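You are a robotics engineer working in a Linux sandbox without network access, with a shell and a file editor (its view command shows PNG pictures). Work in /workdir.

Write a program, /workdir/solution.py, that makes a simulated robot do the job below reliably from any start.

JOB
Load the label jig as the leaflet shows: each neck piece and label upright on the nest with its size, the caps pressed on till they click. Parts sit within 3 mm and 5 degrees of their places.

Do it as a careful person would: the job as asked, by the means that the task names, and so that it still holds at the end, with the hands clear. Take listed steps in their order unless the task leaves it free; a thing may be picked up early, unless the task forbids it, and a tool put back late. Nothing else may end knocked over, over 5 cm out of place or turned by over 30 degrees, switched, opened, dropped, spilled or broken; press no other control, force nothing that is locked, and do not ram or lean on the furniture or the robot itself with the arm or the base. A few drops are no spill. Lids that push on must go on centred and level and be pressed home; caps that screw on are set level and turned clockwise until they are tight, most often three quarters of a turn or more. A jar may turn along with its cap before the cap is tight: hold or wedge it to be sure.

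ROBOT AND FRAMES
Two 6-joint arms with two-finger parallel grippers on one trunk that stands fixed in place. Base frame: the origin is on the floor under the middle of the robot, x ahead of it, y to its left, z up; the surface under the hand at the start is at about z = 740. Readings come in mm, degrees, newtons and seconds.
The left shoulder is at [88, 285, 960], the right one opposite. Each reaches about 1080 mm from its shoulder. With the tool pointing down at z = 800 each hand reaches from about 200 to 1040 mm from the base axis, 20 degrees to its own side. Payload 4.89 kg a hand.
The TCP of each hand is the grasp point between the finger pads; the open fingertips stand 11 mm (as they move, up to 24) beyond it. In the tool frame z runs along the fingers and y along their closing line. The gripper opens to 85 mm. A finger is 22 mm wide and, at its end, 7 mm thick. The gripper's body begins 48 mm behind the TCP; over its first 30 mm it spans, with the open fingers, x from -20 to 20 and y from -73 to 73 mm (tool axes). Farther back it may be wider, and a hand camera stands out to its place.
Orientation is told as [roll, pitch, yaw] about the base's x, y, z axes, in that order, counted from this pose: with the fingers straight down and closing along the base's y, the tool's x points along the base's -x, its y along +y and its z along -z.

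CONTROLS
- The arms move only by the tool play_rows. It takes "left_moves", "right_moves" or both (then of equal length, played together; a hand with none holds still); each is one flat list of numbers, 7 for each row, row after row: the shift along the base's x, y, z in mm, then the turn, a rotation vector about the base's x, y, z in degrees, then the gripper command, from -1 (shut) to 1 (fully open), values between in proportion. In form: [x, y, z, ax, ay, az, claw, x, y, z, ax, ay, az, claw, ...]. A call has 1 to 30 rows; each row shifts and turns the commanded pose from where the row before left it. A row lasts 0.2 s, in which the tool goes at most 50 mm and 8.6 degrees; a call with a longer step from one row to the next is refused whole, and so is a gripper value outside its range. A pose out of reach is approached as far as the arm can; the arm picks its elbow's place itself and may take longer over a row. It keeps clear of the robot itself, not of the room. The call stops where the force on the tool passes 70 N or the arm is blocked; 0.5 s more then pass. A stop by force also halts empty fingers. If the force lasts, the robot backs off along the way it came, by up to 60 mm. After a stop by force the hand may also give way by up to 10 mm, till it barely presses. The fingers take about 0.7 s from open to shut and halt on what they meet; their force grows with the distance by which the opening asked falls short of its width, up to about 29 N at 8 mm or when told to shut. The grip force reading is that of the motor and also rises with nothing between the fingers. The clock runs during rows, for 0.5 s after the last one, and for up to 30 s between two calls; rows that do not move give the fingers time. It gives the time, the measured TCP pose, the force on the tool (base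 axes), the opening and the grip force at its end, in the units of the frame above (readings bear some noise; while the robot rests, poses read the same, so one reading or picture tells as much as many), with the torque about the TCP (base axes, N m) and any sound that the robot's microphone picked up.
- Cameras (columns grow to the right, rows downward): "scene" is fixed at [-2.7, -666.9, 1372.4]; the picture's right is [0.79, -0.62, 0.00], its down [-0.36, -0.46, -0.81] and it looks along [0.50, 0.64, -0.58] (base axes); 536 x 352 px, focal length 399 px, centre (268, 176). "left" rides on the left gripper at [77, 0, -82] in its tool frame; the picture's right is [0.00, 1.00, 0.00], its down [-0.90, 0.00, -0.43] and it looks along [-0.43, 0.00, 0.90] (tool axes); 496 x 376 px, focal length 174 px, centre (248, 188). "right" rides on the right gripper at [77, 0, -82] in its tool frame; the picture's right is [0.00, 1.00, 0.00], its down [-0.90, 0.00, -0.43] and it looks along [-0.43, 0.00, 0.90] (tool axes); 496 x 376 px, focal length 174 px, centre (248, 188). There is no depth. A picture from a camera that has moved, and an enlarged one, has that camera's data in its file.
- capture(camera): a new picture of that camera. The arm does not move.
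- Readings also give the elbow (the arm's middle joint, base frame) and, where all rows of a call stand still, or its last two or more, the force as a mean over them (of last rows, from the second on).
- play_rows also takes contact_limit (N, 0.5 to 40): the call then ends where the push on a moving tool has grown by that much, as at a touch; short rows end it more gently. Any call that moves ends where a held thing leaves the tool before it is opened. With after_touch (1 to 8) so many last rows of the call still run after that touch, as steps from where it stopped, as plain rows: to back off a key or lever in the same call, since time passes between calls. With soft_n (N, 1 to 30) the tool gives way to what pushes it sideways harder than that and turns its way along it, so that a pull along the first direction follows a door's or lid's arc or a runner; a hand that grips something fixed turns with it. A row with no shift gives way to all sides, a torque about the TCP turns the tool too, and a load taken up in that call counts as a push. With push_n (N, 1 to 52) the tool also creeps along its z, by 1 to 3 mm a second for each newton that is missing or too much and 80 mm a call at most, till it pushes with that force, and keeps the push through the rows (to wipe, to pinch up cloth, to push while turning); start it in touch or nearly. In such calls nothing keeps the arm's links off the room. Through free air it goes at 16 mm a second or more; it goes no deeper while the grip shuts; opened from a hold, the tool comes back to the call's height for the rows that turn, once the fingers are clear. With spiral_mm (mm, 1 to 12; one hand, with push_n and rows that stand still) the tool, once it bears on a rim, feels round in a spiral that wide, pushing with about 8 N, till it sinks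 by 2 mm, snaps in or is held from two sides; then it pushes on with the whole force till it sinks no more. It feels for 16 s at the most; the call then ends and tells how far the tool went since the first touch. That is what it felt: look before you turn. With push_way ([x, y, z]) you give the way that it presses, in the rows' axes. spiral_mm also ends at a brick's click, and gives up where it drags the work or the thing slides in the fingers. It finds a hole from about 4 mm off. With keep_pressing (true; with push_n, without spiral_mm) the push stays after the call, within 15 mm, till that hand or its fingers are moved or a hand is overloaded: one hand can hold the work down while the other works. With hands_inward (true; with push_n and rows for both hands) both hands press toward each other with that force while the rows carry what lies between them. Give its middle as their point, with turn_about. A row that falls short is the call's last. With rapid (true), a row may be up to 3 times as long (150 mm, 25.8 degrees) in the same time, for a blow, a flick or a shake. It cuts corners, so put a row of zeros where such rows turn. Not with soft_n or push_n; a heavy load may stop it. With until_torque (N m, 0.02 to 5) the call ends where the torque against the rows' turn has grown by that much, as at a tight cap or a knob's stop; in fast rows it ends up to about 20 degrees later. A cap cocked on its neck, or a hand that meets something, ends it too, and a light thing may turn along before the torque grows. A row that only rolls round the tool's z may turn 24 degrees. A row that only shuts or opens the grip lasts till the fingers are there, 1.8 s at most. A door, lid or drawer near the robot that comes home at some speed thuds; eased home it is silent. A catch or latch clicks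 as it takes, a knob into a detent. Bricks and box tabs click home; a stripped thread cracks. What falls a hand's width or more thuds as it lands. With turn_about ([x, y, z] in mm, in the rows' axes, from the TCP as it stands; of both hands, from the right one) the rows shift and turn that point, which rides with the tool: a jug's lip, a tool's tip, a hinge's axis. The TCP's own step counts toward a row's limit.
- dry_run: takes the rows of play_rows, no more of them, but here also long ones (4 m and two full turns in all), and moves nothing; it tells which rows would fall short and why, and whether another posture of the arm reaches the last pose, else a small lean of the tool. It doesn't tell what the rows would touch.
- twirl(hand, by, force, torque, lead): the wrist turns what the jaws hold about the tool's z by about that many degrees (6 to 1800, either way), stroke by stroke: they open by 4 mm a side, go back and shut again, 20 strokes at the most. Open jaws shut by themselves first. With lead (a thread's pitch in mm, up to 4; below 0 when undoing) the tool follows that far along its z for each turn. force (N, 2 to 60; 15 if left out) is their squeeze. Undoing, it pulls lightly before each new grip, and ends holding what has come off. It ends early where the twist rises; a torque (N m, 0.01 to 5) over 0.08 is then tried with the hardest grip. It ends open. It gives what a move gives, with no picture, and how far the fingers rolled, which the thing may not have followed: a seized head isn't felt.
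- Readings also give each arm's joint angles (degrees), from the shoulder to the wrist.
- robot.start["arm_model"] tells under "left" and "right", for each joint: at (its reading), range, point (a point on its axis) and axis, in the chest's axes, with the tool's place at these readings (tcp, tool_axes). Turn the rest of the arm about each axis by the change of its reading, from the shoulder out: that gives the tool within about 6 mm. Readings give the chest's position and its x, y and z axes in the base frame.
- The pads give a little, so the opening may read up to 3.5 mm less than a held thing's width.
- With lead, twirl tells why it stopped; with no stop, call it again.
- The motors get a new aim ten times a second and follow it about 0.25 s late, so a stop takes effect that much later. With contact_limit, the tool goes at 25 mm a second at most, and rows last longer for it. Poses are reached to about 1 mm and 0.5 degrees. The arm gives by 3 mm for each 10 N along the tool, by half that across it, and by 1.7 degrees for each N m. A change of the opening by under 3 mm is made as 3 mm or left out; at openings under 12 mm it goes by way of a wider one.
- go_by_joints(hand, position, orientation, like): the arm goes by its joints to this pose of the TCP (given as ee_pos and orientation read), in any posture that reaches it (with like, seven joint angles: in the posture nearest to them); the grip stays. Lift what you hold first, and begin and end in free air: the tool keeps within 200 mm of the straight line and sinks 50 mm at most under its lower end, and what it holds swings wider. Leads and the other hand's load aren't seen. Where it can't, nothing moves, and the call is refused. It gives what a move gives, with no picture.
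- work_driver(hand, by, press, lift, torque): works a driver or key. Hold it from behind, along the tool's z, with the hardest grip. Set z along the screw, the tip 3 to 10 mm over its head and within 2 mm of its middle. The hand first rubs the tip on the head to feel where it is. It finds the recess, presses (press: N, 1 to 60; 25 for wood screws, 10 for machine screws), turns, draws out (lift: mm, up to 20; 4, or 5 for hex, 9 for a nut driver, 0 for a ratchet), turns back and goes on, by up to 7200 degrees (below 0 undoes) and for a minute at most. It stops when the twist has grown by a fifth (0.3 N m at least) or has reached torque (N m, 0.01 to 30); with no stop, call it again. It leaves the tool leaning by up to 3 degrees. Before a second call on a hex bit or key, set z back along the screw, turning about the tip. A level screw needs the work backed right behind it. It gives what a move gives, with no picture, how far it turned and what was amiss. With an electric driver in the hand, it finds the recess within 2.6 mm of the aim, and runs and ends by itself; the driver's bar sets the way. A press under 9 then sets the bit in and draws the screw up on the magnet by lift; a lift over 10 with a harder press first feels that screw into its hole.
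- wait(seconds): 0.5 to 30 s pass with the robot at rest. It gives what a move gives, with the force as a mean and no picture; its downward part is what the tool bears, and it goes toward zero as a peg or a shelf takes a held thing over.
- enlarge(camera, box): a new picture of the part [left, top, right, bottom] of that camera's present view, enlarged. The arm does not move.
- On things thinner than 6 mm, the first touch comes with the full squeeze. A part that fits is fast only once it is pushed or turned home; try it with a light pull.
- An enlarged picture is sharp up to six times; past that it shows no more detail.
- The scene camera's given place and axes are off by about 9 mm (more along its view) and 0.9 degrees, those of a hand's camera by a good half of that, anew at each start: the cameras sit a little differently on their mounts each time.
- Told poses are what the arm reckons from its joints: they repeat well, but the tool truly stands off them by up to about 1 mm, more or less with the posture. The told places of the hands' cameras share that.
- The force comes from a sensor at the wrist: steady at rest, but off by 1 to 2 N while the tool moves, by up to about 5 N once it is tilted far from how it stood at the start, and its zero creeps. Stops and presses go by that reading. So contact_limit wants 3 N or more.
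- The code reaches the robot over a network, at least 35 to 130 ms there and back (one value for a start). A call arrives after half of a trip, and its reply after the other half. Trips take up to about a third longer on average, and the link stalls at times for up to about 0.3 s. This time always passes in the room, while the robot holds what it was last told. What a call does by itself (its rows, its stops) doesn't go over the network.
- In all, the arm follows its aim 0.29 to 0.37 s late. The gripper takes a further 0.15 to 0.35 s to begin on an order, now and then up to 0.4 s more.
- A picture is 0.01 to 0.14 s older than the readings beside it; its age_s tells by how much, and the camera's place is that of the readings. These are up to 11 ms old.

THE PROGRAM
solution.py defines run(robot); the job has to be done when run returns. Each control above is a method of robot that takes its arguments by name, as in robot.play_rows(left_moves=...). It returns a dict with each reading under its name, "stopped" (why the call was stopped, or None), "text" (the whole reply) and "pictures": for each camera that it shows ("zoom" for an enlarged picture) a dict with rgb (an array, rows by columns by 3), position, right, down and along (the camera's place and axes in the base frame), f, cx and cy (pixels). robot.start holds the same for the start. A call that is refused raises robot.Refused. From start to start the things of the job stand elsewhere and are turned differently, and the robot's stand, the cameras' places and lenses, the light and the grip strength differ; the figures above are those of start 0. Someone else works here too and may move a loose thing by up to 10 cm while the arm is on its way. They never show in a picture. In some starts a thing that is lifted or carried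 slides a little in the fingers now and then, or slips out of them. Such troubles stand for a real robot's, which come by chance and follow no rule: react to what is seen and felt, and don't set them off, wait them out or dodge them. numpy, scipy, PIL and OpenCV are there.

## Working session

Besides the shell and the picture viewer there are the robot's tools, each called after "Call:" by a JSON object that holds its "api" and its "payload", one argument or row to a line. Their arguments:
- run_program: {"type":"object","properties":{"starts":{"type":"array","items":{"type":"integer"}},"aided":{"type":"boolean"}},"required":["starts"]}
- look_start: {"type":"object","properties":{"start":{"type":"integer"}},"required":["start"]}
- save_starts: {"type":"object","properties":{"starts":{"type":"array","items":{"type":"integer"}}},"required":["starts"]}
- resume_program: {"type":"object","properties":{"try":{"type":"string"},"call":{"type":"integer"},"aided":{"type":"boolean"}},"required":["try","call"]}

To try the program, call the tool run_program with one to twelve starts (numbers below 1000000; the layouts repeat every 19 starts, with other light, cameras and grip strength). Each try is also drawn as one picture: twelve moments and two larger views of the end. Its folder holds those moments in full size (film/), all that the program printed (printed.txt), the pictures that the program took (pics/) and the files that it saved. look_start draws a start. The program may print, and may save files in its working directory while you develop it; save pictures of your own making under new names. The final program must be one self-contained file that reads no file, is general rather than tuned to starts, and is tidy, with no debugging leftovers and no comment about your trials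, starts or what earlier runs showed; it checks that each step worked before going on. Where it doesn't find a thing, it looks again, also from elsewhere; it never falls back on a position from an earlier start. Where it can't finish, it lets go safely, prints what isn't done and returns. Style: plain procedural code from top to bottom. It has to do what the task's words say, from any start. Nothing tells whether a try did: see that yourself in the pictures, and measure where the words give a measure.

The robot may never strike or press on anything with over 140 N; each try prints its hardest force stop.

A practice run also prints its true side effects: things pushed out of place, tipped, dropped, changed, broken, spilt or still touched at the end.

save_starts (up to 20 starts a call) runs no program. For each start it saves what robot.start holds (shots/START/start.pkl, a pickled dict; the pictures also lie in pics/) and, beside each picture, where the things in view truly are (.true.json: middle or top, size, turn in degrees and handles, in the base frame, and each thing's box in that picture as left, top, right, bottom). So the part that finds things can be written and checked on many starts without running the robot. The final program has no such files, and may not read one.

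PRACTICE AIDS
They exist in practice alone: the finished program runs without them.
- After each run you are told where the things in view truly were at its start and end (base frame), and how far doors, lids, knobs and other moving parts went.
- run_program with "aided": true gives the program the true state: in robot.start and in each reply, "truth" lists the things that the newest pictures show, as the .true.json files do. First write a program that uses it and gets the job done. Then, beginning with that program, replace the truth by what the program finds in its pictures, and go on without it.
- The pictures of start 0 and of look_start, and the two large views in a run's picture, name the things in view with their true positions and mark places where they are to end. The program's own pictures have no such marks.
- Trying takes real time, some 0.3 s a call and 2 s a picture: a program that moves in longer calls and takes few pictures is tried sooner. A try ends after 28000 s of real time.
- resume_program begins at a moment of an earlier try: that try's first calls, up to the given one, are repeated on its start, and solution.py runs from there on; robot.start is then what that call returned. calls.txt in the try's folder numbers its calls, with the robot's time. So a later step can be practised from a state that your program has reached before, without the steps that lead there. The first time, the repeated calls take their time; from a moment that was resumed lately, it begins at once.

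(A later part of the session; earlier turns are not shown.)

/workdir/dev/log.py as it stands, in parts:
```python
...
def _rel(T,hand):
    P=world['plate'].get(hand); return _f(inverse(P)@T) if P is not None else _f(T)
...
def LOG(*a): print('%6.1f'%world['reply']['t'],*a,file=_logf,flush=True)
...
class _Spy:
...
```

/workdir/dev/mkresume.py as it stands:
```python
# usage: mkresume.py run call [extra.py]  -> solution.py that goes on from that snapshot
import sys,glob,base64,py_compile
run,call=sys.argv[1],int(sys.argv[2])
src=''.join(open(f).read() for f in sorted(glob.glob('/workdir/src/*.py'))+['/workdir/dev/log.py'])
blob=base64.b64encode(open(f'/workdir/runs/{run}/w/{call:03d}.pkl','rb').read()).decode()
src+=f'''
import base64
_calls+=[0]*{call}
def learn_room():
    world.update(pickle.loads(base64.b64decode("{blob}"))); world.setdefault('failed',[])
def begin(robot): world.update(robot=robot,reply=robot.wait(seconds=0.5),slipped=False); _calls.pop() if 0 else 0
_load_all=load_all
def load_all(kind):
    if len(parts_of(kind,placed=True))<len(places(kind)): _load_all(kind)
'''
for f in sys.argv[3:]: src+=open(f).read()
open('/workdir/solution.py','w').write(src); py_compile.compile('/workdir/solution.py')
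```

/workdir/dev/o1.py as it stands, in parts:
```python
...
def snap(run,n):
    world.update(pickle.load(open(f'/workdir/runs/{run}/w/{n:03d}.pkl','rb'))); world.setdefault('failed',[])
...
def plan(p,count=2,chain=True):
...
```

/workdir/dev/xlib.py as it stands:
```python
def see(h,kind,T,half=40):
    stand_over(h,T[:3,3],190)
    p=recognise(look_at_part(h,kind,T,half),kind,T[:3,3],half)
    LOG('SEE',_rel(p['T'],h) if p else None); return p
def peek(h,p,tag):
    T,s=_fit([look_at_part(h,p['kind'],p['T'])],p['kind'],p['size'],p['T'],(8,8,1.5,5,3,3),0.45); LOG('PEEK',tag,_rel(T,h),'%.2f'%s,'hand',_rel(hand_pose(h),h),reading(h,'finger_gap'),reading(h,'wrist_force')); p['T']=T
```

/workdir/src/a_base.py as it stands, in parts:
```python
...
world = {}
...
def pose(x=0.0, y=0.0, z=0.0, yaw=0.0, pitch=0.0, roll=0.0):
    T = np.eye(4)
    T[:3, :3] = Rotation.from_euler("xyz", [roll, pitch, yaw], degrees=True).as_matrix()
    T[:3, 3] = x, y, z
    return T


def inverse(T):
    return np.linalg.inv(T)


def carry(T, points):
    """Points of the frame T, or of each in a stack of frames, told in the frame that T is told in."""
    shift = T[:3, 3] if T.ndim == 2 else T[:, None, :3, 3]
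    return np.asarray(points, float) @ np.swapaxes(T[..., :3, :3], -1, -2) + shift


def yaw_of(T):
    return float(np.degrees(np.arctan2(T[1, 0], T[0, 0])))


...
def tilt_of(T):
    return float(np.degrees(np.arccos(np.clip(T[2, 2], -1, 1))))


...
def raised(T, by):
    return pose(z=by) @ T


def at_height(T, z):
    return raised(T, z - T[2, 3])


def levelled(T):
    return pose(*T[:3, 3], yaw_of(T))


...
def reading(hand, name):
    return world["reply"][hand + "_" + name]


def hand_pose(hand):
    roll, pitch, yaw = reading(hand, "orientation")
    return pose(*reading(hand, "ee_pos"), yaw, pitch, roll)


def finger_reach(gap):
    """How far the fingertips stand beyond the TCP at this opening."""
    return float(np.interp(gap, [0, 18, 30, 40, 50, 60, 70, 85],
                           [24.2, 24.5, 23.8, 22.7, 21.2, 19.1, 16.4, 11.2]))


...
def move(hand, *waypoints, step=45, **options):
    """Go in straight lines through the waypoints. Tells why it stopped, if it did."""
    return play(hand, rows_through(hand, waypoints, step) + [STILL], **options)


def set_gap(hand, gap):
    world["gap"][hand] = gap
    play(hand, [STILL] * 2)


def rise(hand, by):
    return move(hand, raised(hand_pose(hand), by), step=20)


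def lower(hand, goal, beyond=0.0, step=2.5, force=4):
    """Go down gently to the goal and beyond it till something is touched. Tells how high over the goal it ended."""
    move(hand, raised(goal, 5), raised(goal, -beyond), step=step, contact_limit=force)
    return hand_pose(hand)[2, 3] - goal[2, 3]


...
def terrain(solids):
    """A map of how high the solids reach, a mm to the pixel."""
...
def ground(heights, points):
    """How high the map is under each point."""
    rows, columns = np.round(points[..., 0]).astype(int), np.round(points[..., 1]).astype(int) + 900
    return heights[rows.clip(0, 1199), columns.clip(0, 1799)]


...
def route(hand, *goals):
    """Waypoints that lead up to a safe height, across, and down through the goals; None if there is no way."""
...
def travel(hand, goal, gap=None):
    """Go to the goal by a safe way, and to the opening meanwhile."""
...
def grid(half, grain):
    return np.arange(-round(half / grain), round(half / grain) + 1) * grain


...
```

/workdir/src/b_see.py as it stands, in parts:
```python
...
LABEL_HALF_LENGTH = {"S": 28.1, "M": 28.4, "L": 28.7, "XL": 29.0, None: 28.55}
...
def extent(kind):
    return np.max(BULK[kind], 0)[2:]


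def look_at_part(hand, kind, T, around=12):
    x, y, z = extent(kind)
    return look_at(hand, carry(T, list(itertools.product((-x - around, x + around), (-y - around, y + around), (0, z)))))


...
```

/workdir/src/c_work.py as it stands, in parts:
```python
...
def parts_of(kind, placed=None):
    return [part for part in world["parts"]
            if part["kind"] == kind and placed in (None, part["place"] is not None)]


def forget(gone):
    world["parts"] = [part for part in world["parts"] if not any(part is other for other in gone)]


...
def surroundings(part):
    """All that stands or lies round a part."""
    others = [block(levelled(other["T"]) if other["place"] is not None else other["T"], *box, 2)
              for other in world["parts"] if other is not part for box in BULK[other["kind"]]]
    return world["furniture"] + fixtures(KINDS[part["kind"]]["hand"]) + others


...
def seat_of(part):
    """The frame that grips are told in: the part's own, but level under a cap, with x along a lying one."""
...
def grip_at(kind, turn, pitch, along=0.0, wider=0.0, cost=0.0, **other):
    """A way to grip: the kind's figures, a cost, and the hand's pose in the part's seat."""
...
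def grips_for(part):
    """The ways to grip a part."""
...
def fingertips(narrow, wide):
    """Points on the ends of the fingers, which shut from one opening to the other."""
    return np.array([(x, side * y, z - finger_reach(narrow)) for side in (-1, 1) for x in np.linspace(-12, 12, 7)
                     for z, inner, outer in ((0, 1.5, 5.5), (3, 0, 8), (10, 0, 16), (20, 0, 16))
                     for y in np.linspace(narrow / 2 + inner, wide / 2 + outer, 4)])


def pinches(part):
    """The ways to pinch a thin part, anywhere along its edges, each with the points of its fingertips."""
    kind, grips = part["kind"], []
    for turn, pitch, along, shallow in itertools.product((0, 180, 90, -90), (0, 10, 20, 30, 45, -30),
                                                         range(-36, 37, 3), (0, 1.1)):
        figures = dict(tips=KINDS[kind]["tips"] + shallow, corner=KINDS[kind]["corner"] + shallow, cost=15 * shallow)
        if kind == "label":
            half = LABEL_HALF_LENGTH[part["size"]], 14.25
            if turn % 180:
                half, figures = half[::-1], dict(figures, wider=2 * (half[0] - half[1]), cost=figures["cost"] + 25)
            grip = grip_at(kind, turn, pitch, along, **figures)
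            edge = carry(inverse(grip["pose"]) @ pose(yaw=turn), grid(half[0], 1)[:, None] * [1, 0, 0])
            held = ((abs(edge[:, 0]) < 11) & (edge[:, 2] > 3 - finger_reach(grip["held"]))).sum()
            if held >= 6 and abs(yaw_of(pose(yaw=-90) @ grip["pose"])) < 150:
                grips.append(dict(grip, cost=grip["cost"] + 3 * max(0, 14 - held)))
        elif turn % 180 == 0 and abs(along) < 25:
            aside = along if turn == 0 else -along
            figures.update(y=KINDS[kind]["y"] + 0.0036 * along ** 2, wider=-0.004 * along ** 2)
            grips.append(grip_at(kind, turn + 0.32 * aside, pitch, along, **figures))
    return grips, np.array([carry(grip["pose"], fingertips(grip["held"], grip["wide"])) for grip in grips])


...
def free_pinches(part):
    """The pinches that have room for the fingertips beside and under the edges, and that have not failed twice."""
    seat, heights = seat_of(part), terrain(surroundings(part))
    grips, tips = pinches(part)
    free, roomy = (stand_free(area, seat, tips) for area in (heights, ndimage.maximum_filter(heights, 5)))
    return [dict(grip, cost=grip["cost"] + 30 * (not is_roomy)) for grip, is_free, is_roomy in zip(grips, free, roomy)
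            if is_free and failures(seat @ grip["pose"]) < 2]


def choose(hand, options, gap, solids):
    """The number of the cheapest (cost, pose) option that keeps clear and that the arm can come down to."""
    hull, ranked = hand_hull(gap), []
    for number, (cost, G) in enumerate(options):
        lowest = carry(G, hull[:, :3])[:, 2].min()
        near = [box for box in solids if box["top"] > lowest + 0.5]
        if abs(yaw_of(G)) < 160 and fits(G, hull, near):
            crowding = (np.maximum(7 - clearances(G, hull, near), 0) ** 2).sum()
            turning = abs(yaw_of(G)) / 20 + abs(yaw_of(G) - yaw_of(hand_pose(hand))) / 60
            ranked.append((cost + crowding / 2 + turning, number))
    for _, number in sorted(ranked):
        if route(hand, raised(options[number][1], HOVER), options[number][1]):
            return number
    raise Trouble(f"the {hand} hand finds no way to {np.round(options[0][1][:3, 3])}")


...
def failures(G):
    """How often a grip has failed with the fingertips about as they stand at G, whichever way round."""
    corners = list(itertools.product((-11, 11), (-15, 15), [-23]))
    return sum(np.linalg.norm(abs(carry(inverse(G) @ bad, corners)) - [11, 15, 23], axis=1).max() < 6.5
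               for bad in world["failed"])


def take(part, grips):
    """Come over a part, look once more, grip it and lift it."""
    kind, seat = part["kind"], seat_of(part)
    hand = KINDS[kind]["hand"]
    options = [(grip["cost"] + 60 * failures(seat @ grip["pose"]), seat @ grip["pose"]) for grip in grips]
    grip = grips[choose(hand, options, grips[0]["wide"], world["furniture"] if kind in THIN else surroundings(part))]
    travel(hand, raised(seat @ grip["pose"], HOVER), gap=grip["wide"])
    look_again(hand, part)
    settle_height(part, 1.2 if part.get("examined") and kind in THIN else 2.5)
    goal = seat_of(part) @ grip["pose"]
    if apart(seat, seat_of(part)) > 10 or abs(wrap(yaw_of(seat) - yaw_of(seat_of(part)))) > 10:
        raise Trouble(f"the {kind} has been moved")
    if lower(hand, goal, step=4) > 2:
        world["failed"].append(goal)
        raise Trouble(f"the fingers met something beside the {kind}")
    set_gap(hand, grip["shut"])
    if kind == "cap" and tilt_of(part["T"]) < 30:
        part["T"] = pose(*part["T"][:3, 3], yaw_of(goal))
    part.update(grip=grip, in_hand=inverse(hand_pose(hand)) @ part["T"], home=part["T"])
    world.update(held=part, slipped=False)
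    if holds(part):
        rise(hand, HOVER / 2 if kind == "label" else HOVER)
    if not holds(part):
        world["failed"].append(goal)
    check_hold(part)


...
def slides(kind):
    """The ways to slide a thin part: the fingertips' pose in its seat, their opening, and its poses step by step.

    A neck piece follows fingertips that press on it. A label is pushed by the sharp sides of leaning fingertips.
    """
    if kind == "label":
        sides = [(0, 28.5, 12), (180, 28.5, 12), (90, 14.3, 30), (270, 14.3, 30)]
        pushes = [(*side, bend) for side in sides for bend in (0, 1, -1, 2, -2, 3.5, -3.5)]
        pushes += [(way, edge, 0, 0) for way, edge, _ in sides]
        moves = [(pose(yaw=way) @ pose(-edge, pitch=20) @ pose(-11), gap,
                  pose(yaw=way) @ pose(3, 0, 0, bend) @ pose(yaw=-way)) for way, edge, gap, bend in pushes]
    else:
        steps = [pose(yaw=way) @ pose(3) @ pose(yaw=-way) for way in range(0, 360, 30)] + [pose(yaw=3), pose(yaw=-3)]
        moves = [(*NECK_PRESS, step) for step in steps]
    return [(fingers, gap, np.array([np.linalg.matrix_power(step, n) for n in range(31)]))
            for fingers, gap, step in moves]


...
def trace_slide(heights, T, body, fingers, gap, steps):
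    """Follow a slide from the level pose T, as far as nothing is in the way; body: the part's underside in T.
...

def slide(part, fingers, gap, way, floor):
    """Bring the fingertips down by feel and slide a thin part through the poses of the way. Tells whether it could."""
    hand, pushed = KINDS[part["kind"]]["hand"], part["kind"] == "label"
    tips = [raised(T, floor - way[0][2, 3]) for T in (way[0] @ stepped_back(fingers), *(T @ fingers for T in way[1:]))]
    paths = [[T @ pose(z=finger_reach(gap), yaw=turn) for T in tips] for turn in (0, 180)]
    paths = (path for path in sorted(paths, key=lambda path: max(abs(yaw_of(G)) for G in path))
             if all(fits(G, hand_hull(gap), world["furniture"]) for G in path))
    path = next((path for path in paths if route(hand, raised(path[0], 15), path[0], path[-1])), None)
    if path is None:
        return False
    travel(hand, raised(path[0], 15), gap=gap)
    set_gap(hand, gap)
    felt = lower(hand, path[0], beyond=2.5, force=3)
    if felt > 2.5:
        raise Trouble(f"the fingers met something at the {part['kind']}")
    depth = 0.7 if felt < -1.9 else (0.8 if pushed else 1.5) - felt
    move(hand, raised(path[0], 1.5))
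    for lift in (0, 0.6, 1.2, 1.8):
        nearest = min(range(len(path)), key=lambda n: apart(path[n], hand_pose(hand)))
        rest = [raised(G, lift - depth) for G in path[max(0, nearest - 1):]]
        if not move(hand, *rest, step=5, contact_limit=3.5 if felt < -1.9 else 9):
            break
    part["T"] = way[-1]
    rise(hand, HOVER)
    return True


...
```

```bash
cd /workdir && head -70 runs/031_start16/log.txt | cut -c1-200; sed -n '486,545p' runs/031_start16/calls.txt | cut -c1-110
```

```text
 462.8 == load_one label call 489
 462.8 take ('label', 'XL') call 489
 466.9    fit look_again [1] label XL | 3.9 -194.2 2.6 -90.2 -0.1 0.1 | d -0.0 -0.1 -0.4 -0.0 -0.0 0.0 | s 1.00
 470.2    lower 3.9 -194.2 22.6 89.8 -0.0 0.0 -> 0.5 err -0.1 -0.1 0.5 0.3 0.1 0.1 [1.0, 0.2, 0.5] [-0.04, 0.14, 0.01] 
 471.7    gap 25.0 28.0 16.7
 472.8 put ('label', 'XL') 3 call 496
 472.8 bring_label ('label', 'XL') call 497
 477.3    fit measure_in_hand [3] label XL | -37.9 -59.5 21.6 -89.6 0.1 -0.2 | d -0.3 1.1 -0.4 0.6 0.1 -0.0 | s 0.88
 479.3    lower -39.9 -60.5 36.5 89.8 0.1 0.1 -> -0.6 err -0.2 -0.1 -0.6 0.3 0.2 -0.2 [1.3, 0.5, 0.3] [-0.05, 0.14, 0.01] stopped in row 6 (right hand):
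 480.8    gap 31.200000000000003 31.1 0.0
 481.9    gap 34.0 33.9 0.1
 483.2 confirm ('label', 'XL') 3 call 505
 483.2    fit confirm [4] label XL | -38.8 -60.3 9.1 -90.3 -0.1 0.0 | d 0.3 0.2 -0.4 -0.3 -0.1 0.0 | s 0.99
 483.2 == load_one label call 506
 483.2 take ('label', 'S') call 506
 485.8    fit look_again [5] label S | -66.1 -194.0 2.7 -90.2 0.3 0.2 | d 0.1 0.0 -0.3 -0.1 -0.3 0.5 | s 1.00
 489.1    lower -66.1 -194.0 22.6 89.8 -0.0 0.0 -> -0.5 err -0.3 -0.1 -0.5 -0.3 0.1 0.1 [1.4, 0.8, -0.2] [-0.11, 0.21, 0.0] 
 490.6    gap 25.0 28.0 17.2
 491.7 put ('label', 'S') 0 call 513
 491.7 bring_label ('label', 'S') call 514
 497.2    fit measure_in_hand [7] label S | 51.7 60.4 23.2 -89.4 -0.1 -1.0 | d -0.1 0.9 -0.2 0.5 -0.2 -0.9 | s 0.83
 499.2    lower 50.0 59.6 36.7 89.3 0.2 -0.6 -> -0.4 err 0.2 -0.5 -0.4 -0.0 -0.0 0.1 [1.2, 1.1, 0.3] [-0.12, 0.14, 0.01] stopped in row 6 (right hand):
 500.8    gap 31.200000000000003 30.8 0.0
 502.5    gap 34.0 33.9 0.1
 503.8 confirm ('label', 'S') 0 call 522
 503.8    fit confirm [8] label S | 51.8 59.7 9.4 -90.8 0.1 0.1 | d 0.3 0.8 -0.1 -0.8 0.1 0.1 | s 1.00
 503.8 == load_one label call 523
 503.8 take ('label', 'M') call 523
 506.9    fit look_again [9] label M | 74.0 -194.5 2.6 -90.2 0.1 0.2 | d -0.1 -0.1 -0.4 -0.1 -0.2 0.5 | s 1.00
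 510.1    lower 74.0 -194.5 22.6 89.8 -0.0 0.0 -> 0.2 err 0.0 0.2 0.2 -0.0 0.2 -0.0 [0.9, 0.7, 0.9] [-0.1, 0.12, 0.0] 
 511.8    gap 25.0 28.0 21.4
 512.9 put ('label', 'M') 1 call 530
 512.9 bring_label ('label', 'M') call 531
 514.6    play {'rapid': True} stopped in row 5 (right hand): the held thing left the tool; the commanded pose is now the measured one [] [452.4, -289.2, 794.1] [0.6, 0.6, 0.1]
 514.6 TROUBLE bring_label a label is not in the fingers
 514.6 TROUBLE put a label is not in the fingers
 514.6 let_go right call 533
 515.7    gap 34.0 33.9 0.1
 517.0 == load_one label call 535
 517.0 survey label call 535
 519.2    best [11] label None | 28.7 -190.5 1.8 29.6 0.2 0.2 | d 0.7 0.1 -1.2 -0.3 0.2 0.2 | s 0.85
 519.2    fit recognise [11] label M | 28.5 -190.7 -1.3 -150.5 -5.3 -2.6 | d 0.2 0.1 -3.0 -0.2 -5.0 -2.4 | s 0.99
 519.2    best [12] label None | -133.8 -193.4 3.1 83.7 0.0 -0.0 | d -0.8 8.0 0.1 8.7 0.0 -0.0 | s 0.50
 522.3    best [14] label None | -135.9 -194.1 3.1 89.8 -0.6 0.0 | d 3.7 -0.5 0.1 -0.2 -0.6 0.0 | s 1.00
 522.3    fit recognise [14] label L | -135.9 -193.9 2.4 -90.2 0.3 -0.3 | d -0.2 0.0 -0.7 0.0 -0.3 -0.3 | s 1.00
 522.3 examine ('label', 'M') call 546
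 529.4    best [15, 16, 17] label M | 28.7 -190.7 0.2 -150.6 -7.0 -4.0 | d -0.1 -0.0 1.5 -0.2 -1.7 -1.4 | s 0.98
 529.4 work_free ('label', 'M') call 558
 529.4 TROUBLE work_free the label lies where it can neither be pinched nor slid
 529.4 let_go right call 558
 531.7 == load_one label call 559
 531.7 examine ('label', 'M') call 559
 537.3    best [18, 19, 20] label M | 28.4 -190.6 0.4 -150.6 -7.1 -4.0 | d 0.2 -0.2 0.2 0.0 -0.1 -0.0 | s 0.98
 537.3 work_free ('label', 'M') call 571
 537.3 TROUBLE work_free the label lies where it can neither be pinched nor slid
 537.3 let_go right call 571
 539.6 == load_one label call 572
 539.6 examine ('label', 'L') call 572
 545.4    best [21, 22, 23] label L | -135.9 -193.7 2.6 -90.2 -0.1 -0.1 | d -0.2 0.0 -0.4 0.0 -0.5 0.2 | s 1.00
 545.4 take ('label', 'L') call 584
 549.8    fit look_again [24] label L | -136.1 -193.9 3.0 -90.2 -0.1 -0.1 | d 0.3 -0.2 -0.0 0.0 -0.0 0.0 | s 1.00
 553.2    lower -136.1 -193.9 22.6 89.8 -0.0 0.0 -> -0.2 err -0.6 -0.3 -0.2 0.0 -0.1 -0.2 [1.0, 0.5, 0.1] [-0.07, 0.15, 0.02] 
 554.8    gap 25.0 28.0 17.4
 556.0 put ('label', 'L') 2 call 591
 556.0 bring_label ('label', 'L') call 592
 561.1    fit measure_in_hand [26] label L | -37.5 60.6 23.1 -88.7 0.2 -0.6 | d -0.8 1.1 -0.1 1.2 0.1 -0.6 | s 0.83
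 563.0    lower -40.0 58.9 36.7 88.8 0.3 -0.7 -> -0.4 err -0.2 0.1 -0.4 0.2 -0.3 -0.1 [0.6, 0.5, 0.5] [-0.04, 0.03, 0.02] stopped in row 6 (right hand):
 564.5    gap 31.200000000000003 30.8 0.0
 565.6    gap 34.0 33.9 0.0
 566.9 confirm ('label', 'L') 2 call 600
486 460.5 s enlarge
487 461.6 s wait
488 461.7 s dry_run
489 462.8 s play_rows
490 463.4 s dry_run
491 463.4 s dry_run
492 466.9 s play_rows
493 467.0 s enlarge
494 470.2 s play_rows
495 471.7 s play_rows
496 472.8 s play_rows
497 472.9 s dry_run
498 473.0 s dry_run
499 477.3 s play_rows
500 477.4 s enlarge
501 477.5 s enlarge
502 479.3 s play_rows
503 480.8 s play_rows
504 481.9 s play_rows
505 483.2 s play_rows
506 483.3 s enlarge
507 483.9 s dry_run
508 483.9 s dry_run
509 485.8 s play_rows
510 485.9 s enlarge
511 489.1 s play_rows
512 490.6 s play_rows
513 491.7 s play_rows
514 491.8 s dry_run
515 491.9 s dry_run
516 497.2 s play_rows
517 497.3 s enlarge
518 497.4 s enlarge
519 499.2 s play_rows
520 500.8 s play_rows
521 502.5 s play_rows
522 503.8 s play_rows
523 503.9 s enlarge
524 504.4 s dry_run
525 504.5 s dry_run
526 506.9 s play_rows
527 506.9 s enlarge
528 510.1 s play_rows
529 511.8 s play_rows
530 512.9 s play_rows
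531 513.0 s dry_run
532 513.1 s dry_run
533 514.6 s play_rows
534 515.7 s play_rows
535 517.0 s play_rows
536 517.3 s dry_run
537 517.4 s dry_run
538 519.2 s play_rows
539 519.3 s enlarge
540 519.9 s enlarge
541 520.2 s enlarge
542 520.5 s dry_run
543 520.6 s dry_run
544 522.3 s play_rows
545 522.4 s enlarge
```

```bash
cd /workdir; cat dev/x3.py; ls runs | head -60 | tr '\n' ' '
```

```text
def again(h,p):
    rise(h,30); q=see(h,p['kind'],p['T'],50); p['T']=at_height(levelled(q['T']),world['plate'][h][2,3]-4); p['T']=p['T']@pose(yaw=180*(yaw_of(p['T'])>0))
def touch(h,G,gap,deep=0):
    travel(h,raised(G,15),gap=gap); set_gap(h,gap); lower(h,G,beyond=3,force=3)
    if deep: move(h,raised(hand_pose(h),-deep),step=2)
    LOG('pressed',_rel(hand_pose(h),h),reading(h,'wrist_force'))
def shove(h,shift,step=3,**o):
    here=hand_pose(h); play(h,rows_between(here,pose(*shift)@here,step),**o); LOG('dragged',_rel(here,h),'->',_rel(hand_pose(h),h),reading(h,'wrist_force'))
def run(robot):
    begin(_Spy(robot)); learn_room(); h='right'; P=world['plate'][h]; kind='label'
    p=see(h,kind,P@pose(-60,-197,3,-90)); world['parts'].append(p)
    take(p,grips_for(p)); travel(h,P@pose(-60,-290,50,yaw_of(hand_pose(h)))); set_gap(h,45); world['held']=None; p['T']=P@pose(-60,-290,-4,-90)
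    again(h,p)

    for pitch in (0,8,30):
        LOG('T7 side push',pitch); lean=np.sin(np.radians(pitch))
        touch(h,p['T']@pose(0,0,0,90)@pose(-20-11*np.cos(np.radians(pitch)),0,11*lean,0,pitch)@pose(z=24.2),0,0); shove(h,(14,0,-.6),step=1.5); look_at_part(h,kind,p['T']); again(h,p)
    LOG('T8 inner push'); touch(h,p['T']@pose(0,0,0,90)@pose(0,-33,0,0,0,6)@pose(0,40,finger_reach(80)),80,0); shove(h,(0,12,-.6),step=1.5); look_at_part(h,kind,p['T']); again(h,p)
    for push in (25,45):
        LOG('T9 preload',push); touch(h,p['T']@pose(z=finger_reach(32)),32,0); play(h,[STILL]*8,push_n=push); world['gap'][h]=25; play(h,[STILL]*8,push_n=push); LOG(reading(h,'finger_gap'),reading(h,'gripper_force'),_rel(hand_pose(h),h))
        rise(h,22); LOG(reading(h,'finger_gap')); peek(h,p,'lifted'); set_gap(h,36); again(h,p)
002_start10 003_start10 004_start10 005_start4 006_start4 007_start4 008_start4 009_start4 010_start0 011_start0 011_start7 012_start0 013_start0 014_start0 014_start1 014_start10 014_start14 014_start15 014_start2 014_start3 014_start5 014_start7 014_start9 015_start0 016_start4 016_start5 017_start1 017_start15 018_start1 018_start15 019_start1 020_start1 021_start1 022_start0 022_start10 022_start13 022_start14 022_start15 022_start2 022_start3 022_start6 022_start7 022_start8 023_start7 024_start7 025_start2 026_start2 027_start2 028_start2 029_start0 029_start11 030_start12 030_start16 030_start17 030_start18 030_start20 030_start22 030_start23 030_start25 030_start26 
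```

```bash
cd /workdir
cat > dev/x4.py <<'EOF'
def again(h,p):
    q=see(h,p['kind'],p['T'],50); p['T']=at_height(levelled(q['T']),world['tray'][h][2,3])
def run(robot):
    begin(_Spy(robot)); learn_room(); h='right'; P=world['plate'][h]; kind='label'
    p=[q for q in parts_of('label') if q['size']=='S'][0]
    take(p,grips_for(p)); travel(h,P@pose(-30,-275,30,yaw_of(hand_pose(h)))); set_gap(h,45); world['held']=None; p['T']=P@pose(-30,-275,-4,-90)
    rise(h,40); again(h,p)
    for pitch,deep in ((72,0.3),(60,0.3),(77,0.3),(45,0.3)):
        T=p['T']@pose(yaw=180*(yaw_of(p['T'])>0))
        G=T@pose(0,0,0,0,pitch)@pose(-11,0,finger_reach(28))
        ok=route(h,raised(G,40),G); LOG('LEAN',pitch,bool(ok))
        if not ok: continue
        travel(h,raised(G,40),gap=38); felt=lower(h,G,beyond=3,force=3)
        move(h,raised(hand_pose(h),2)); move(h,raised(G,felt-deep),step=2); LOG('at',_rel(hand_pose(h),h),reading(h,'wrist_force'))
        set_gap(h,25); look_at_part(h,kind,p['T']); rise(h,15); LOG('lifted',reading(h,'finger_gap'),reading(h,'gripper_force')); look_at_part(h,kind,p['T'])
        move(h,raised(G,3),step=5); set_gap(h,38); rise(h,40); again(h,p)
EOF
python3 dev/mkresume.py 030_start16 486 dev/xlib.py dev/x4.py && echo ok
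```

```text
ok
```

Call:
{"api": "resume_program", "payload": {
  "try": "030_start16",
  "call": 486
}}

```text
start 16: the program ran to its end; ended at 504 s after 51 calls; force stops 0; side effects: none; picture: runs/032_start16/film.png
truly, at the start (base frame, mm): label jig plate middle [445.0, -100.0, 757.0], turned -90.0 degrees; silicone pad middle [368.0, 264.0, 752.0], turned -90.0 degrees; small neck piece middle [535.0, 127.0, 756.0], turned -90.0 degrees; small neck label middle [379.0, -294.0, 755.0], turned -90.0 degrees; silicone pad middle [368.0, 126.0, 752.0], turned -90.0 degrees; medium neck piece middle [452.0, 127.0, 756.0], turned -90.0 degrees; medium neck label middle [519.0, -294.0, 755.0], turned -90.0 degrees; large neck piece middle [535.0, 263.0, 756.0], turned -90.0 degrees; large neck label middle [309.0, -294.0, 755.0], turned -90.0 degrees; silicone pad middle [282.0, 126.0, 752.0], turned -90.0 degrees; extra large neck piece middle [452.0, 263.0, 756.0], turned -90.0 degrees; extra large neck label middle [449.0, -294.0, 755.0], turned -90.0 degrees; window guide middle [404.0, -422.0, 765.0], turned 0.0 degrees; window guide middle [403.0, -497.0, 765.0], turned 0.0 degrees; clamp cap middle [591.0, -392.0, 748.0], turned -122.0 degrees; clamp cap middle [395.0, -357.0, 756.0], turned 180.0 degrees
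truly, at the end (base frame, mm): label jig plate middle [445.0, -100.0, 757.0], turned -90.0 degrees; silicone pad middle [497.0, -40.0, 756.0], turned -90.0 degrees; small neck piece middle [498.0, -41.0, 761.0], turned -90.0 degrees; small neck label middle [417.0, -374.0, 748.0], turned -90.0 degrees; silicone pad middle [497.0, -160.0, 756.0], turned -90.0 degrees; medium neck piece middle [498.0, -159.0, 761.0], turned -90.0 degrees; medium neck label middle [522.0, -294.0, 755.0], turned -90.0 degrees; silicone pad middle [407.0, -39.0, 756.0], turned 90.0 degrees; large neck piece middle [407.0, -39.0, 761.0], turned -90.0 degrees; large neck label middle [312.0, -293.0, 755.0], turned -90.0 degrees; silicone pad middle [407.0, -159.0, 756.0], turned -90.0 degrees; extra large neck piece middle [407.0, -160.0, 761.0], turned -90.0 degrees; extra large neck label middle [452.0, -294.0, 755.0], turned -90.0 degrees; window guide middle [497.0, -100.0, 772.0], turned -90.0 degrees; window guide middle [406.0, -100.0, 772.0], turned -90.0 degrees; clamp cap middle [406.0, -224.0, 773.0], turned -122.0 degrees
```

```bash
cd /workdir && cat runs/032_start16/log.txt | cut -c1-200 | grep -v best
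```

```text
 461.6 take ('label', 'S') call 487
 465.7    fit look_again [1] label S | -66.1 -193.9 2.4 -90.2 0.3 0.2 | d -0.0 0.0 -0.6 -0.1 -0.3 0.4 | s 1.00
 468.9    lower -66.1 -193.9 22.6 89.8 -0.0 0.0 -> -1.1 err 0.1 -0.3 -1.1 0.0 0.1 -0.1 [1.0, 0.5, -0.2] [-0.06, 0.15, 0.0] 
 470.5    gap 25.0 28.0 17.1
 475.1    gap 45 44.8 0.0
 480.1    fit recognise [2] label S | -29.5 -275.3 -3.9 -91.6 0.3 -0.9 | d 0.2 0.0 0.9 -0.0 0.3 -0.9 | s 0.99
 480.1 SEE -29.5 -275.3 -3.9 -91.6 0.3 -0.9
 480.1 LEAN 72 False
 480.1 LEAN 60 False
 480.1 LEAN 77 False
 480.1 LEAN 45 True
 490.3    lower -29.8 -284.4 20.7 -91.6 45.0 0.0 -> -1.4 err 0.8 0.3 -1.3 0.1 0.0 0.1 [0.2, 1.9, 0.9] [-0.27, 0.02, 0.03] stopped in row 20 (right hand)
 492.7 at -29.6 -284.1 19.2 -91.4 45.0 0.2 [-0.1, 2.3, 2.3]
 494.2    gap 25 25.5 0.3
 495.4 lifted 25.2 0.0
 498.5    gap 38 38.5 0.2
 503.7    fit recognise [5] label S | -27.7 -274.4 -3.7 -90.0 0.4 -3.2 | d 0.0 0.0 1.3 0.0 0.4 -3.2 | s 0.98
 503.7 SEE -27.7 -274.4 -3.7 -90.0 0.4 -3.2
```

```bash
cd /workdir && python3 - <<'EOF'
s=open('src/c_work.py').read()
a=s.index('def pinches(part):'); b=s.index('def choose(')
new='''def pinches(part, frame):
    """The ways to pinch a thin part, anywhere along its edges, told in the frame, and the points of their fingertips.

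    A grip's spare is how much higher it may be with enough of both edges still on the flat of the fingers.
    """
    kind, lying, grips = part["kind"], inverse(frame) @ seat_of(part), []
    for turn, pitch, along in itertools.product((0, 180, 90, -90), (0, 10, 20, 30, 45, -30), range(-36, 37, 3)):
        if kind == "label":
            length, width = (LABEL_HALF_LENGTH[part["size"]], 14.25)[::-1 if turn % 180 else 1]
            grip = grip_at(kind, turn, pitch, along, wider=2 * (width - 14.25), cost=25 * bool(turn % 180))
        elif turn % 180 == 0 and abs(along) < 25:
            length, width, bend = 35, 24, 0.32 * (-along if turn else along)
            grip = grip_at(kind, turn + bend, pitch, along, -0.004 * along ** 2, y=-2.8 + 0.0036 * along ** 2)
        else:
            continue
        edges = [[(x, y, extent(kind)[2] - 0.3) for x in grid(length, 1)] for y in (-width, width)]
        edges = carry(inverse(grip["pose"]) @ lying @ pose(yaw=turn), edges)
        bites = np.sort(np.where(abs(edges[..., 0]) < 11, edges[..., 2] + finger_reach(grip["held"]), 0))
        if bites[:, -6].min() > 2.4 and abs(yaw_of(pose(yaw=-90) @ grip["pose"])) < 150:
            cost = grip["cost"] + 2 * max(0, 14 - (bites > 2.4).sum(1).min())
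            grips.append(dict(grip, cost=cost, spare=bites[:, -6].min() - 2.4))
    return grips, np.array([carry(grip["pose"], fingertips(grip["held"], grip["wide"])) for grip in grips])


def sunk(heights, T, points):
    """How deep each of these sets of points, in the frame T, reaches into the ground."""
    points = carry(T, points)
    return (ground(heights, points) - points[..., 2]).max(-1).clip(0)


def free_pinches(part):
    """The pinches that have room for the fingertips beside and under the edges, and that have not failed twice."""
    seat, heights, free = seat_of(part), terrain(surroundings(part)), []
    for frame in [seat] + [levelled(seat)] * (tilt_of(seat) > 1):
        grips, tips = pinches(part, frame)
        for grip, lift, crowded in zip(grips, *(sunk(ndimage.maximum_filter(heights, n), frame, tips) for n in (1, 5))):
            G = raised(frame @ grip["pose"], lift)
            if lift < grip["spare"] and failures(G) < 2:
                cost = grip["cost"] + 30 * (crowded > grip["spare"]) + 40 * max(0, 1.2 + lift - grip["spare"])
                free.append(dict(grip, pose=inverse(seat) @ G, cost=cost, by_feel=lift > 0))
    return free


'''
s=s[:a]+new+s[b:]
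s=s.replace('''    if lower(hand, goal, step=4) > 2:
''','''    if (lower(hand, goal, beyond=1.5, force=3) if grip.get("by_feel") else lower(hand, goal, step=4)) > 2:
''')
s=s.replace('''        pushes = [(*side, bend) for side in sides for bend in (0, 1, -1, 2, -2, 3.5, -3.5)]
''','''        pushes = [(*side, bend) for side in sides for bend in (0, 1, -1, 3, -3, 7, -7) if abs(bend) < side[2] / 3]
''')
a=s.index('    grips, tips = pinches(part)\n    tips = tips[['); b=s.index('def slide(')
new='''    grips, tips = pinches(dict(part, T=start), start)
    tips = np.array([points + [0, 0, grip["spare"] - 1] for grip, points in zip(grips, tips)
                     if grip["cost"] < 60 and abs(yaw_of(grip["pose"]) - 45) < 60 and abs(grip["pose"][2, 0]) < 0.4])
    roomy = ndimage.maximum_filter(heights, 3)
    to_edge = ndimage.distance_transform_edt(ndimage.maximum_filter(heights, 25) > start[2, 3] - 5)
    queue, known, order = [(0, 0, 0, start, None, False)], set(), itertools.count(1)
    while queue and len(known) < 20000:
        _, _, cost, T, first, arrived = heapq.heappop(queue)
        if arrived:
            yield first
            continue
        for fingers, gap, steps in moves:
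            way, floor, flat, borne = trace_slide(heights, T, body * [1, 1, first is None], fingers, gap, steps)
            for n in range(1, len(way)):
                cell = tuple(np.round([*way[n][:2, 3] / 3, yaw_of(way[n]) / 6]))
                if flat[n] and not borne[n] or n * abs(yaw_of(steps[1])) > 60:
                    break
                if flat[n] and cell not in known:
                    known.add(cell)
                    overhangs = (ground(heights, carry(way[n], body)) < T[2, 3] - 3).mean() > 0.15
                    arrived = overhangs and sunk(roomy, way[n], tips[:, ::3]).min() == 0
                    if arrived or n % 4 == 0 or n == len(way) - 1:
                        spent = cost + 30 + n + abs(yaw_of(steps[n])) / 3
                        rank = spent + (0 if arrived else 30 + 1.2 * ground(to_edge, way[n][:3, 3]))
                        opening = first or (fingers, gap, way[:n + 1], floor[n])
                        heapq.heappush(queue, (rank, next(order), spent, way[n], opening, arrived))


'''
s=s[:a]+new+s[b:]
open('src/c_work.py','w').write(s)
EOF
cat > /tmp/b.py <<'EOF'
exec(open('/workdir/dev/o1.py').read())
for run,n in (('031_start16',559),('030_start17',713),('030_start34',877),('030_start27',878)):
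    snap(run,n); P=world['plate']['right']
    for p in parts_of('label',placed=False):
        if abs((inverse(P)@p['T'])[1,3]+195)>8 or run[:3]=='031': print(run); plan(p)
for rel in ((-30,-195,-4,-90),(-30,-260,-4,-60),(6,-235,-4,0),(45,-190,-4,70),(-160,-60,-12,-70),(-82,-60,0,-90),(6,-128,0,0),(51,-60,12.5,-45),(53.5,-62,9.5,-90),(-120,-126,-12,-87),(112,-60,-12,-90)):
    snap('030_start17',713); P=world['plate']['right']; p=parts_of('label',placed=False)[0]
    p['size']='M'; forget([q for q in parts_of('label',True) if q['size']=='M'])
    p['T']=P@pose(*rel); print(rel); plan(p)
EOF
timeout 570 python3 /tmp/b.py
```

```text
031_start16
   M 28.7 -190.7 0.2 -150.6 -7.0 -4.0 pinches 8 cost 43 pose -6.5 -1.5 20.6 0.5 7.0 4.1 wide 37.0 held 28.1 tips -4.3
031_start16
   L -135.9 -193.9 3.0 -90.2 0.3 -0.3 pinches 309 cost 0 pose 0.0 -0.0 19.6 -0.0 -0.0 0.0 wide 37.0 held 28.1 tips -4.3
030_start17
   S 4.6 -42.5 3.6 -88.1 -0.2 -16.6 pinches 7 cost 58 pose 0.1 -1.8 16.6 90.0 -16.6 0.2 wide 64.7 held 55.8 tips -4.3
030_start34
   XL 0.4 -85.0 4.3 -87.0 -0.0 -20.2 pinches 4 cost 80 pose 0.0 3.2 17.5 90.0 -20.2 0.0 wide 66.5 held 57.6 tips -4.3
030_start27
   L -115.3 -126.3 -12.0 -86.8 -0.0 -0.3 pinches 0 
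      NO PLAN 0.8s
(-30, -195, -4, -90)
   M -30.0 -195.0 -4.0 -90.0 -0.0 0.0 pinches 0 
      slide 8.0s fingers -38.8 0.0 3.8 0.0 20.0 0.0 12 -> -30.0 -243.0 -4.0 -90.0 -0.0 0.0 floor -4.0
   M -30.0 -243.0 -4.0 -90.0 -0.0 0.0 pinches 0 
      slide 1.0s fingers 0.0 24.6 3.8 -90.0 20.0 0.0 30 -> -78.0 -243.0 -4.0 -90.0 -0.0 0.0 floor -4.0
   M -78.0 -243.0 -4.0 -90.0 -0.0 0.0 pinches 0 
      slide 0.7s fingers 0.0 24.6 3.8 -90.0 20.0 0.0 30 -> -168.0 -243.0 -4.0 -90.0 -0.0 0.0 floor -4.0
   M -168.0 -243.0 -4.0 -90.0 -0.0 0.0 pinches 0 
      slide 0.6s fingers 38.8 -0.0 3.8 180.0 20.0 0.0 12 -> -168.0 -174.0 -4.0 -90.0 -0.0 0.0 floor -4.0
   M -168.0 -174.0 -4.0 -90.0 -0.0 0.0 pinches 25 cost 49 pose -33.0 0.0 19.6 -0.0 -0.0 0.0 wide 37.0 held 28.1 tips -4.3
(-30, -260, -4, -60)
   M -30.0 -260.0 -4.0 -60.0 -0.0 0.0 pinches 0 
      slide 0.9s fingers -38.8 0.0 3.8 0.0 20.0 0.0 12 -> -6.2 -345.7 -4.0 -90.0 -0.0 0.0 floor -4.0
   M -6.2 -345.7 -4.0 -90.0 -0.0 0.0 pinches 0 
      slide 0.6s fingers -38.8 0.0 3.8 0.0 20.0 0.0 12 -> -20.5 -415.8 -4.0 -114.0 -0.0 0.0 floor -4.0
   M -20.5 -415.8 -4.0 -114.0 -0.0 0.0 pinches 0 
      slide 0.6s fingers -38.8 0.0 3.8 0.0 20.0 0.0 12 -> -24.6 -423.8 -4.0 -123.0 -0.0 0.0 floor -4.0
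   M -24.6 -423.8 -4.0 -123.0 -0.0 0.0 pinches 4 cost 79 pose 33.0 0.0 19.6 0.0 -0.0 0.0 wide 37.0 held 28.1 tips -4.3
(6, -235, -4, 0)
   M 6.0 -235.0 -4.0 0.0 -0.0 0.0 pinches 0 
      slide 0.8s fingers 38.8 -0.0 3.8 180.0 20.0 0.0 12 -> -84.0 -235.0 -4.0 -0.0 -0.0 0.0 floor -4.0
   M -84.0 -235.0 -4.0 -0.0 -0.0 0.0 pinches 0 
      slide 0.7s fingers 38.8 -0.0 3.8 180.0 20.0 0.0 12 -> -174.0 -235.0 -4.0 -0.0 -0.0 0.0 floor -4.0
   M -174.0 -235.0 -4.0 -0.0 -0.0 0.0 pinches 0 
      slide 0.6s fingers 38.8 -0.0 3.8 180.0 20.0 0.0 12 -> -183.0 -235.0 -4.0 -0.0 -0.0 0.0 floor -4.0
   M -183.0 -235.0 -4.0 -0.0 -0.0 0.0 pinches 23 cost 49 pose -33.0 0.0 19.6 0.0 -0.0 0.0 wide 37.0 held 28.1 tips -4.3
(45, -190, -4, 70)
   M 45.0 -190.0 -4.0 70.0 -0.0 0.0 pinches 0 
      slide 0.6s fingers -38.8 0.0 3.8 0.0 20.0 0.0 12 -> 49.0 -169.5 -4.0 91.0 -0.0 0.0 floor -4.0
   M 49.0 -169.5 -4.0 91.0 -0.0 0.0 pinches 6 cost 69 pose 21.8 0.0 21.1 -0.0 20.0 0.0 wide 37.0 held 28.1 tips -4.3
(-160, -60, -12, -70)
   M -160.0 -60.0 -12.0 -70.0 -0.0 0.0 pinches 0 
      slide 0.7s fingers 0.0 24.6 3.8 -90.0 20.0 0.0 30 -> -242.6 -69.4 -12.0 -98.0 -0.0 0.0 floor -12.0
   M -242.6 -69.4 -12.0 -98.0 -0.0 0.0 pinches 1 cost 132 pose 0.0 -6.8 16.0 90.0 45.0 0.0 wide 65.3 held 56.4 tips -4.3
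(-82, -60, 0, -90)
   M -82.0 -60.0 0.0 -90.0 -0.0 0.0 pinches 0 
      NO PLAN 0.6s
(6, -128, 0, 0)
   M 6.0 -128.0 0.0 0.0 -0.0 0.0 pinches 0 
      NO PLAN 0.6s
(51, -60, 12.5, -45)
   M 51.0 -60.0 12.5 -45.0 -0.0 0.0 pinches 0 
      slide 0.1s fingers -0.0 -24.6 3.8 90.0 20.0 0.0 30 -> 55.5 -56.0 11.9 -59.0 -0.0 0.0 floor 11.9
   M 55.5 -56.0 11.9 -59.0 -0.0 0.0 pinches 0 
      slide 0.1s fingers 0.0 24.6 3.8 -90.0 20.0 0.0 30 -> 47.3 -59.7 11.9 -80.0 -0.0 0.0 floor 11.9
   M 47.3 -59.7 11.9 -80.0 -0.0 0.0 pinches 0 
      slide 0.1s fingers -0.0 -24.6 3.8 90.0 20.0 0.0 30 -> 50.3 -59.2 11.9 -87.0 -0.0 0.0 floor 11.9
   M 50.3 -59.2 8.9 -87.0 -0.0 0.0 pinches 0 
(53.5, -62, 9.5, -90)
   M 53.5 -62.0 9.5 -90.0 -0.0 0.0 pinches 0 
      NO PLAN 0.6s
(-120, -126, -12, -87)
   M -120.0 -126.0 -12.0 -87.0 -0.0 0.0 pinches 0 
      NO PLAN 0.8s
(112, -60, -12, -90)
   M 112.0 -60.0 -12.0 -90.0 -0.0 0.0 pinches 0 
      NO PLAN 2.5s
```

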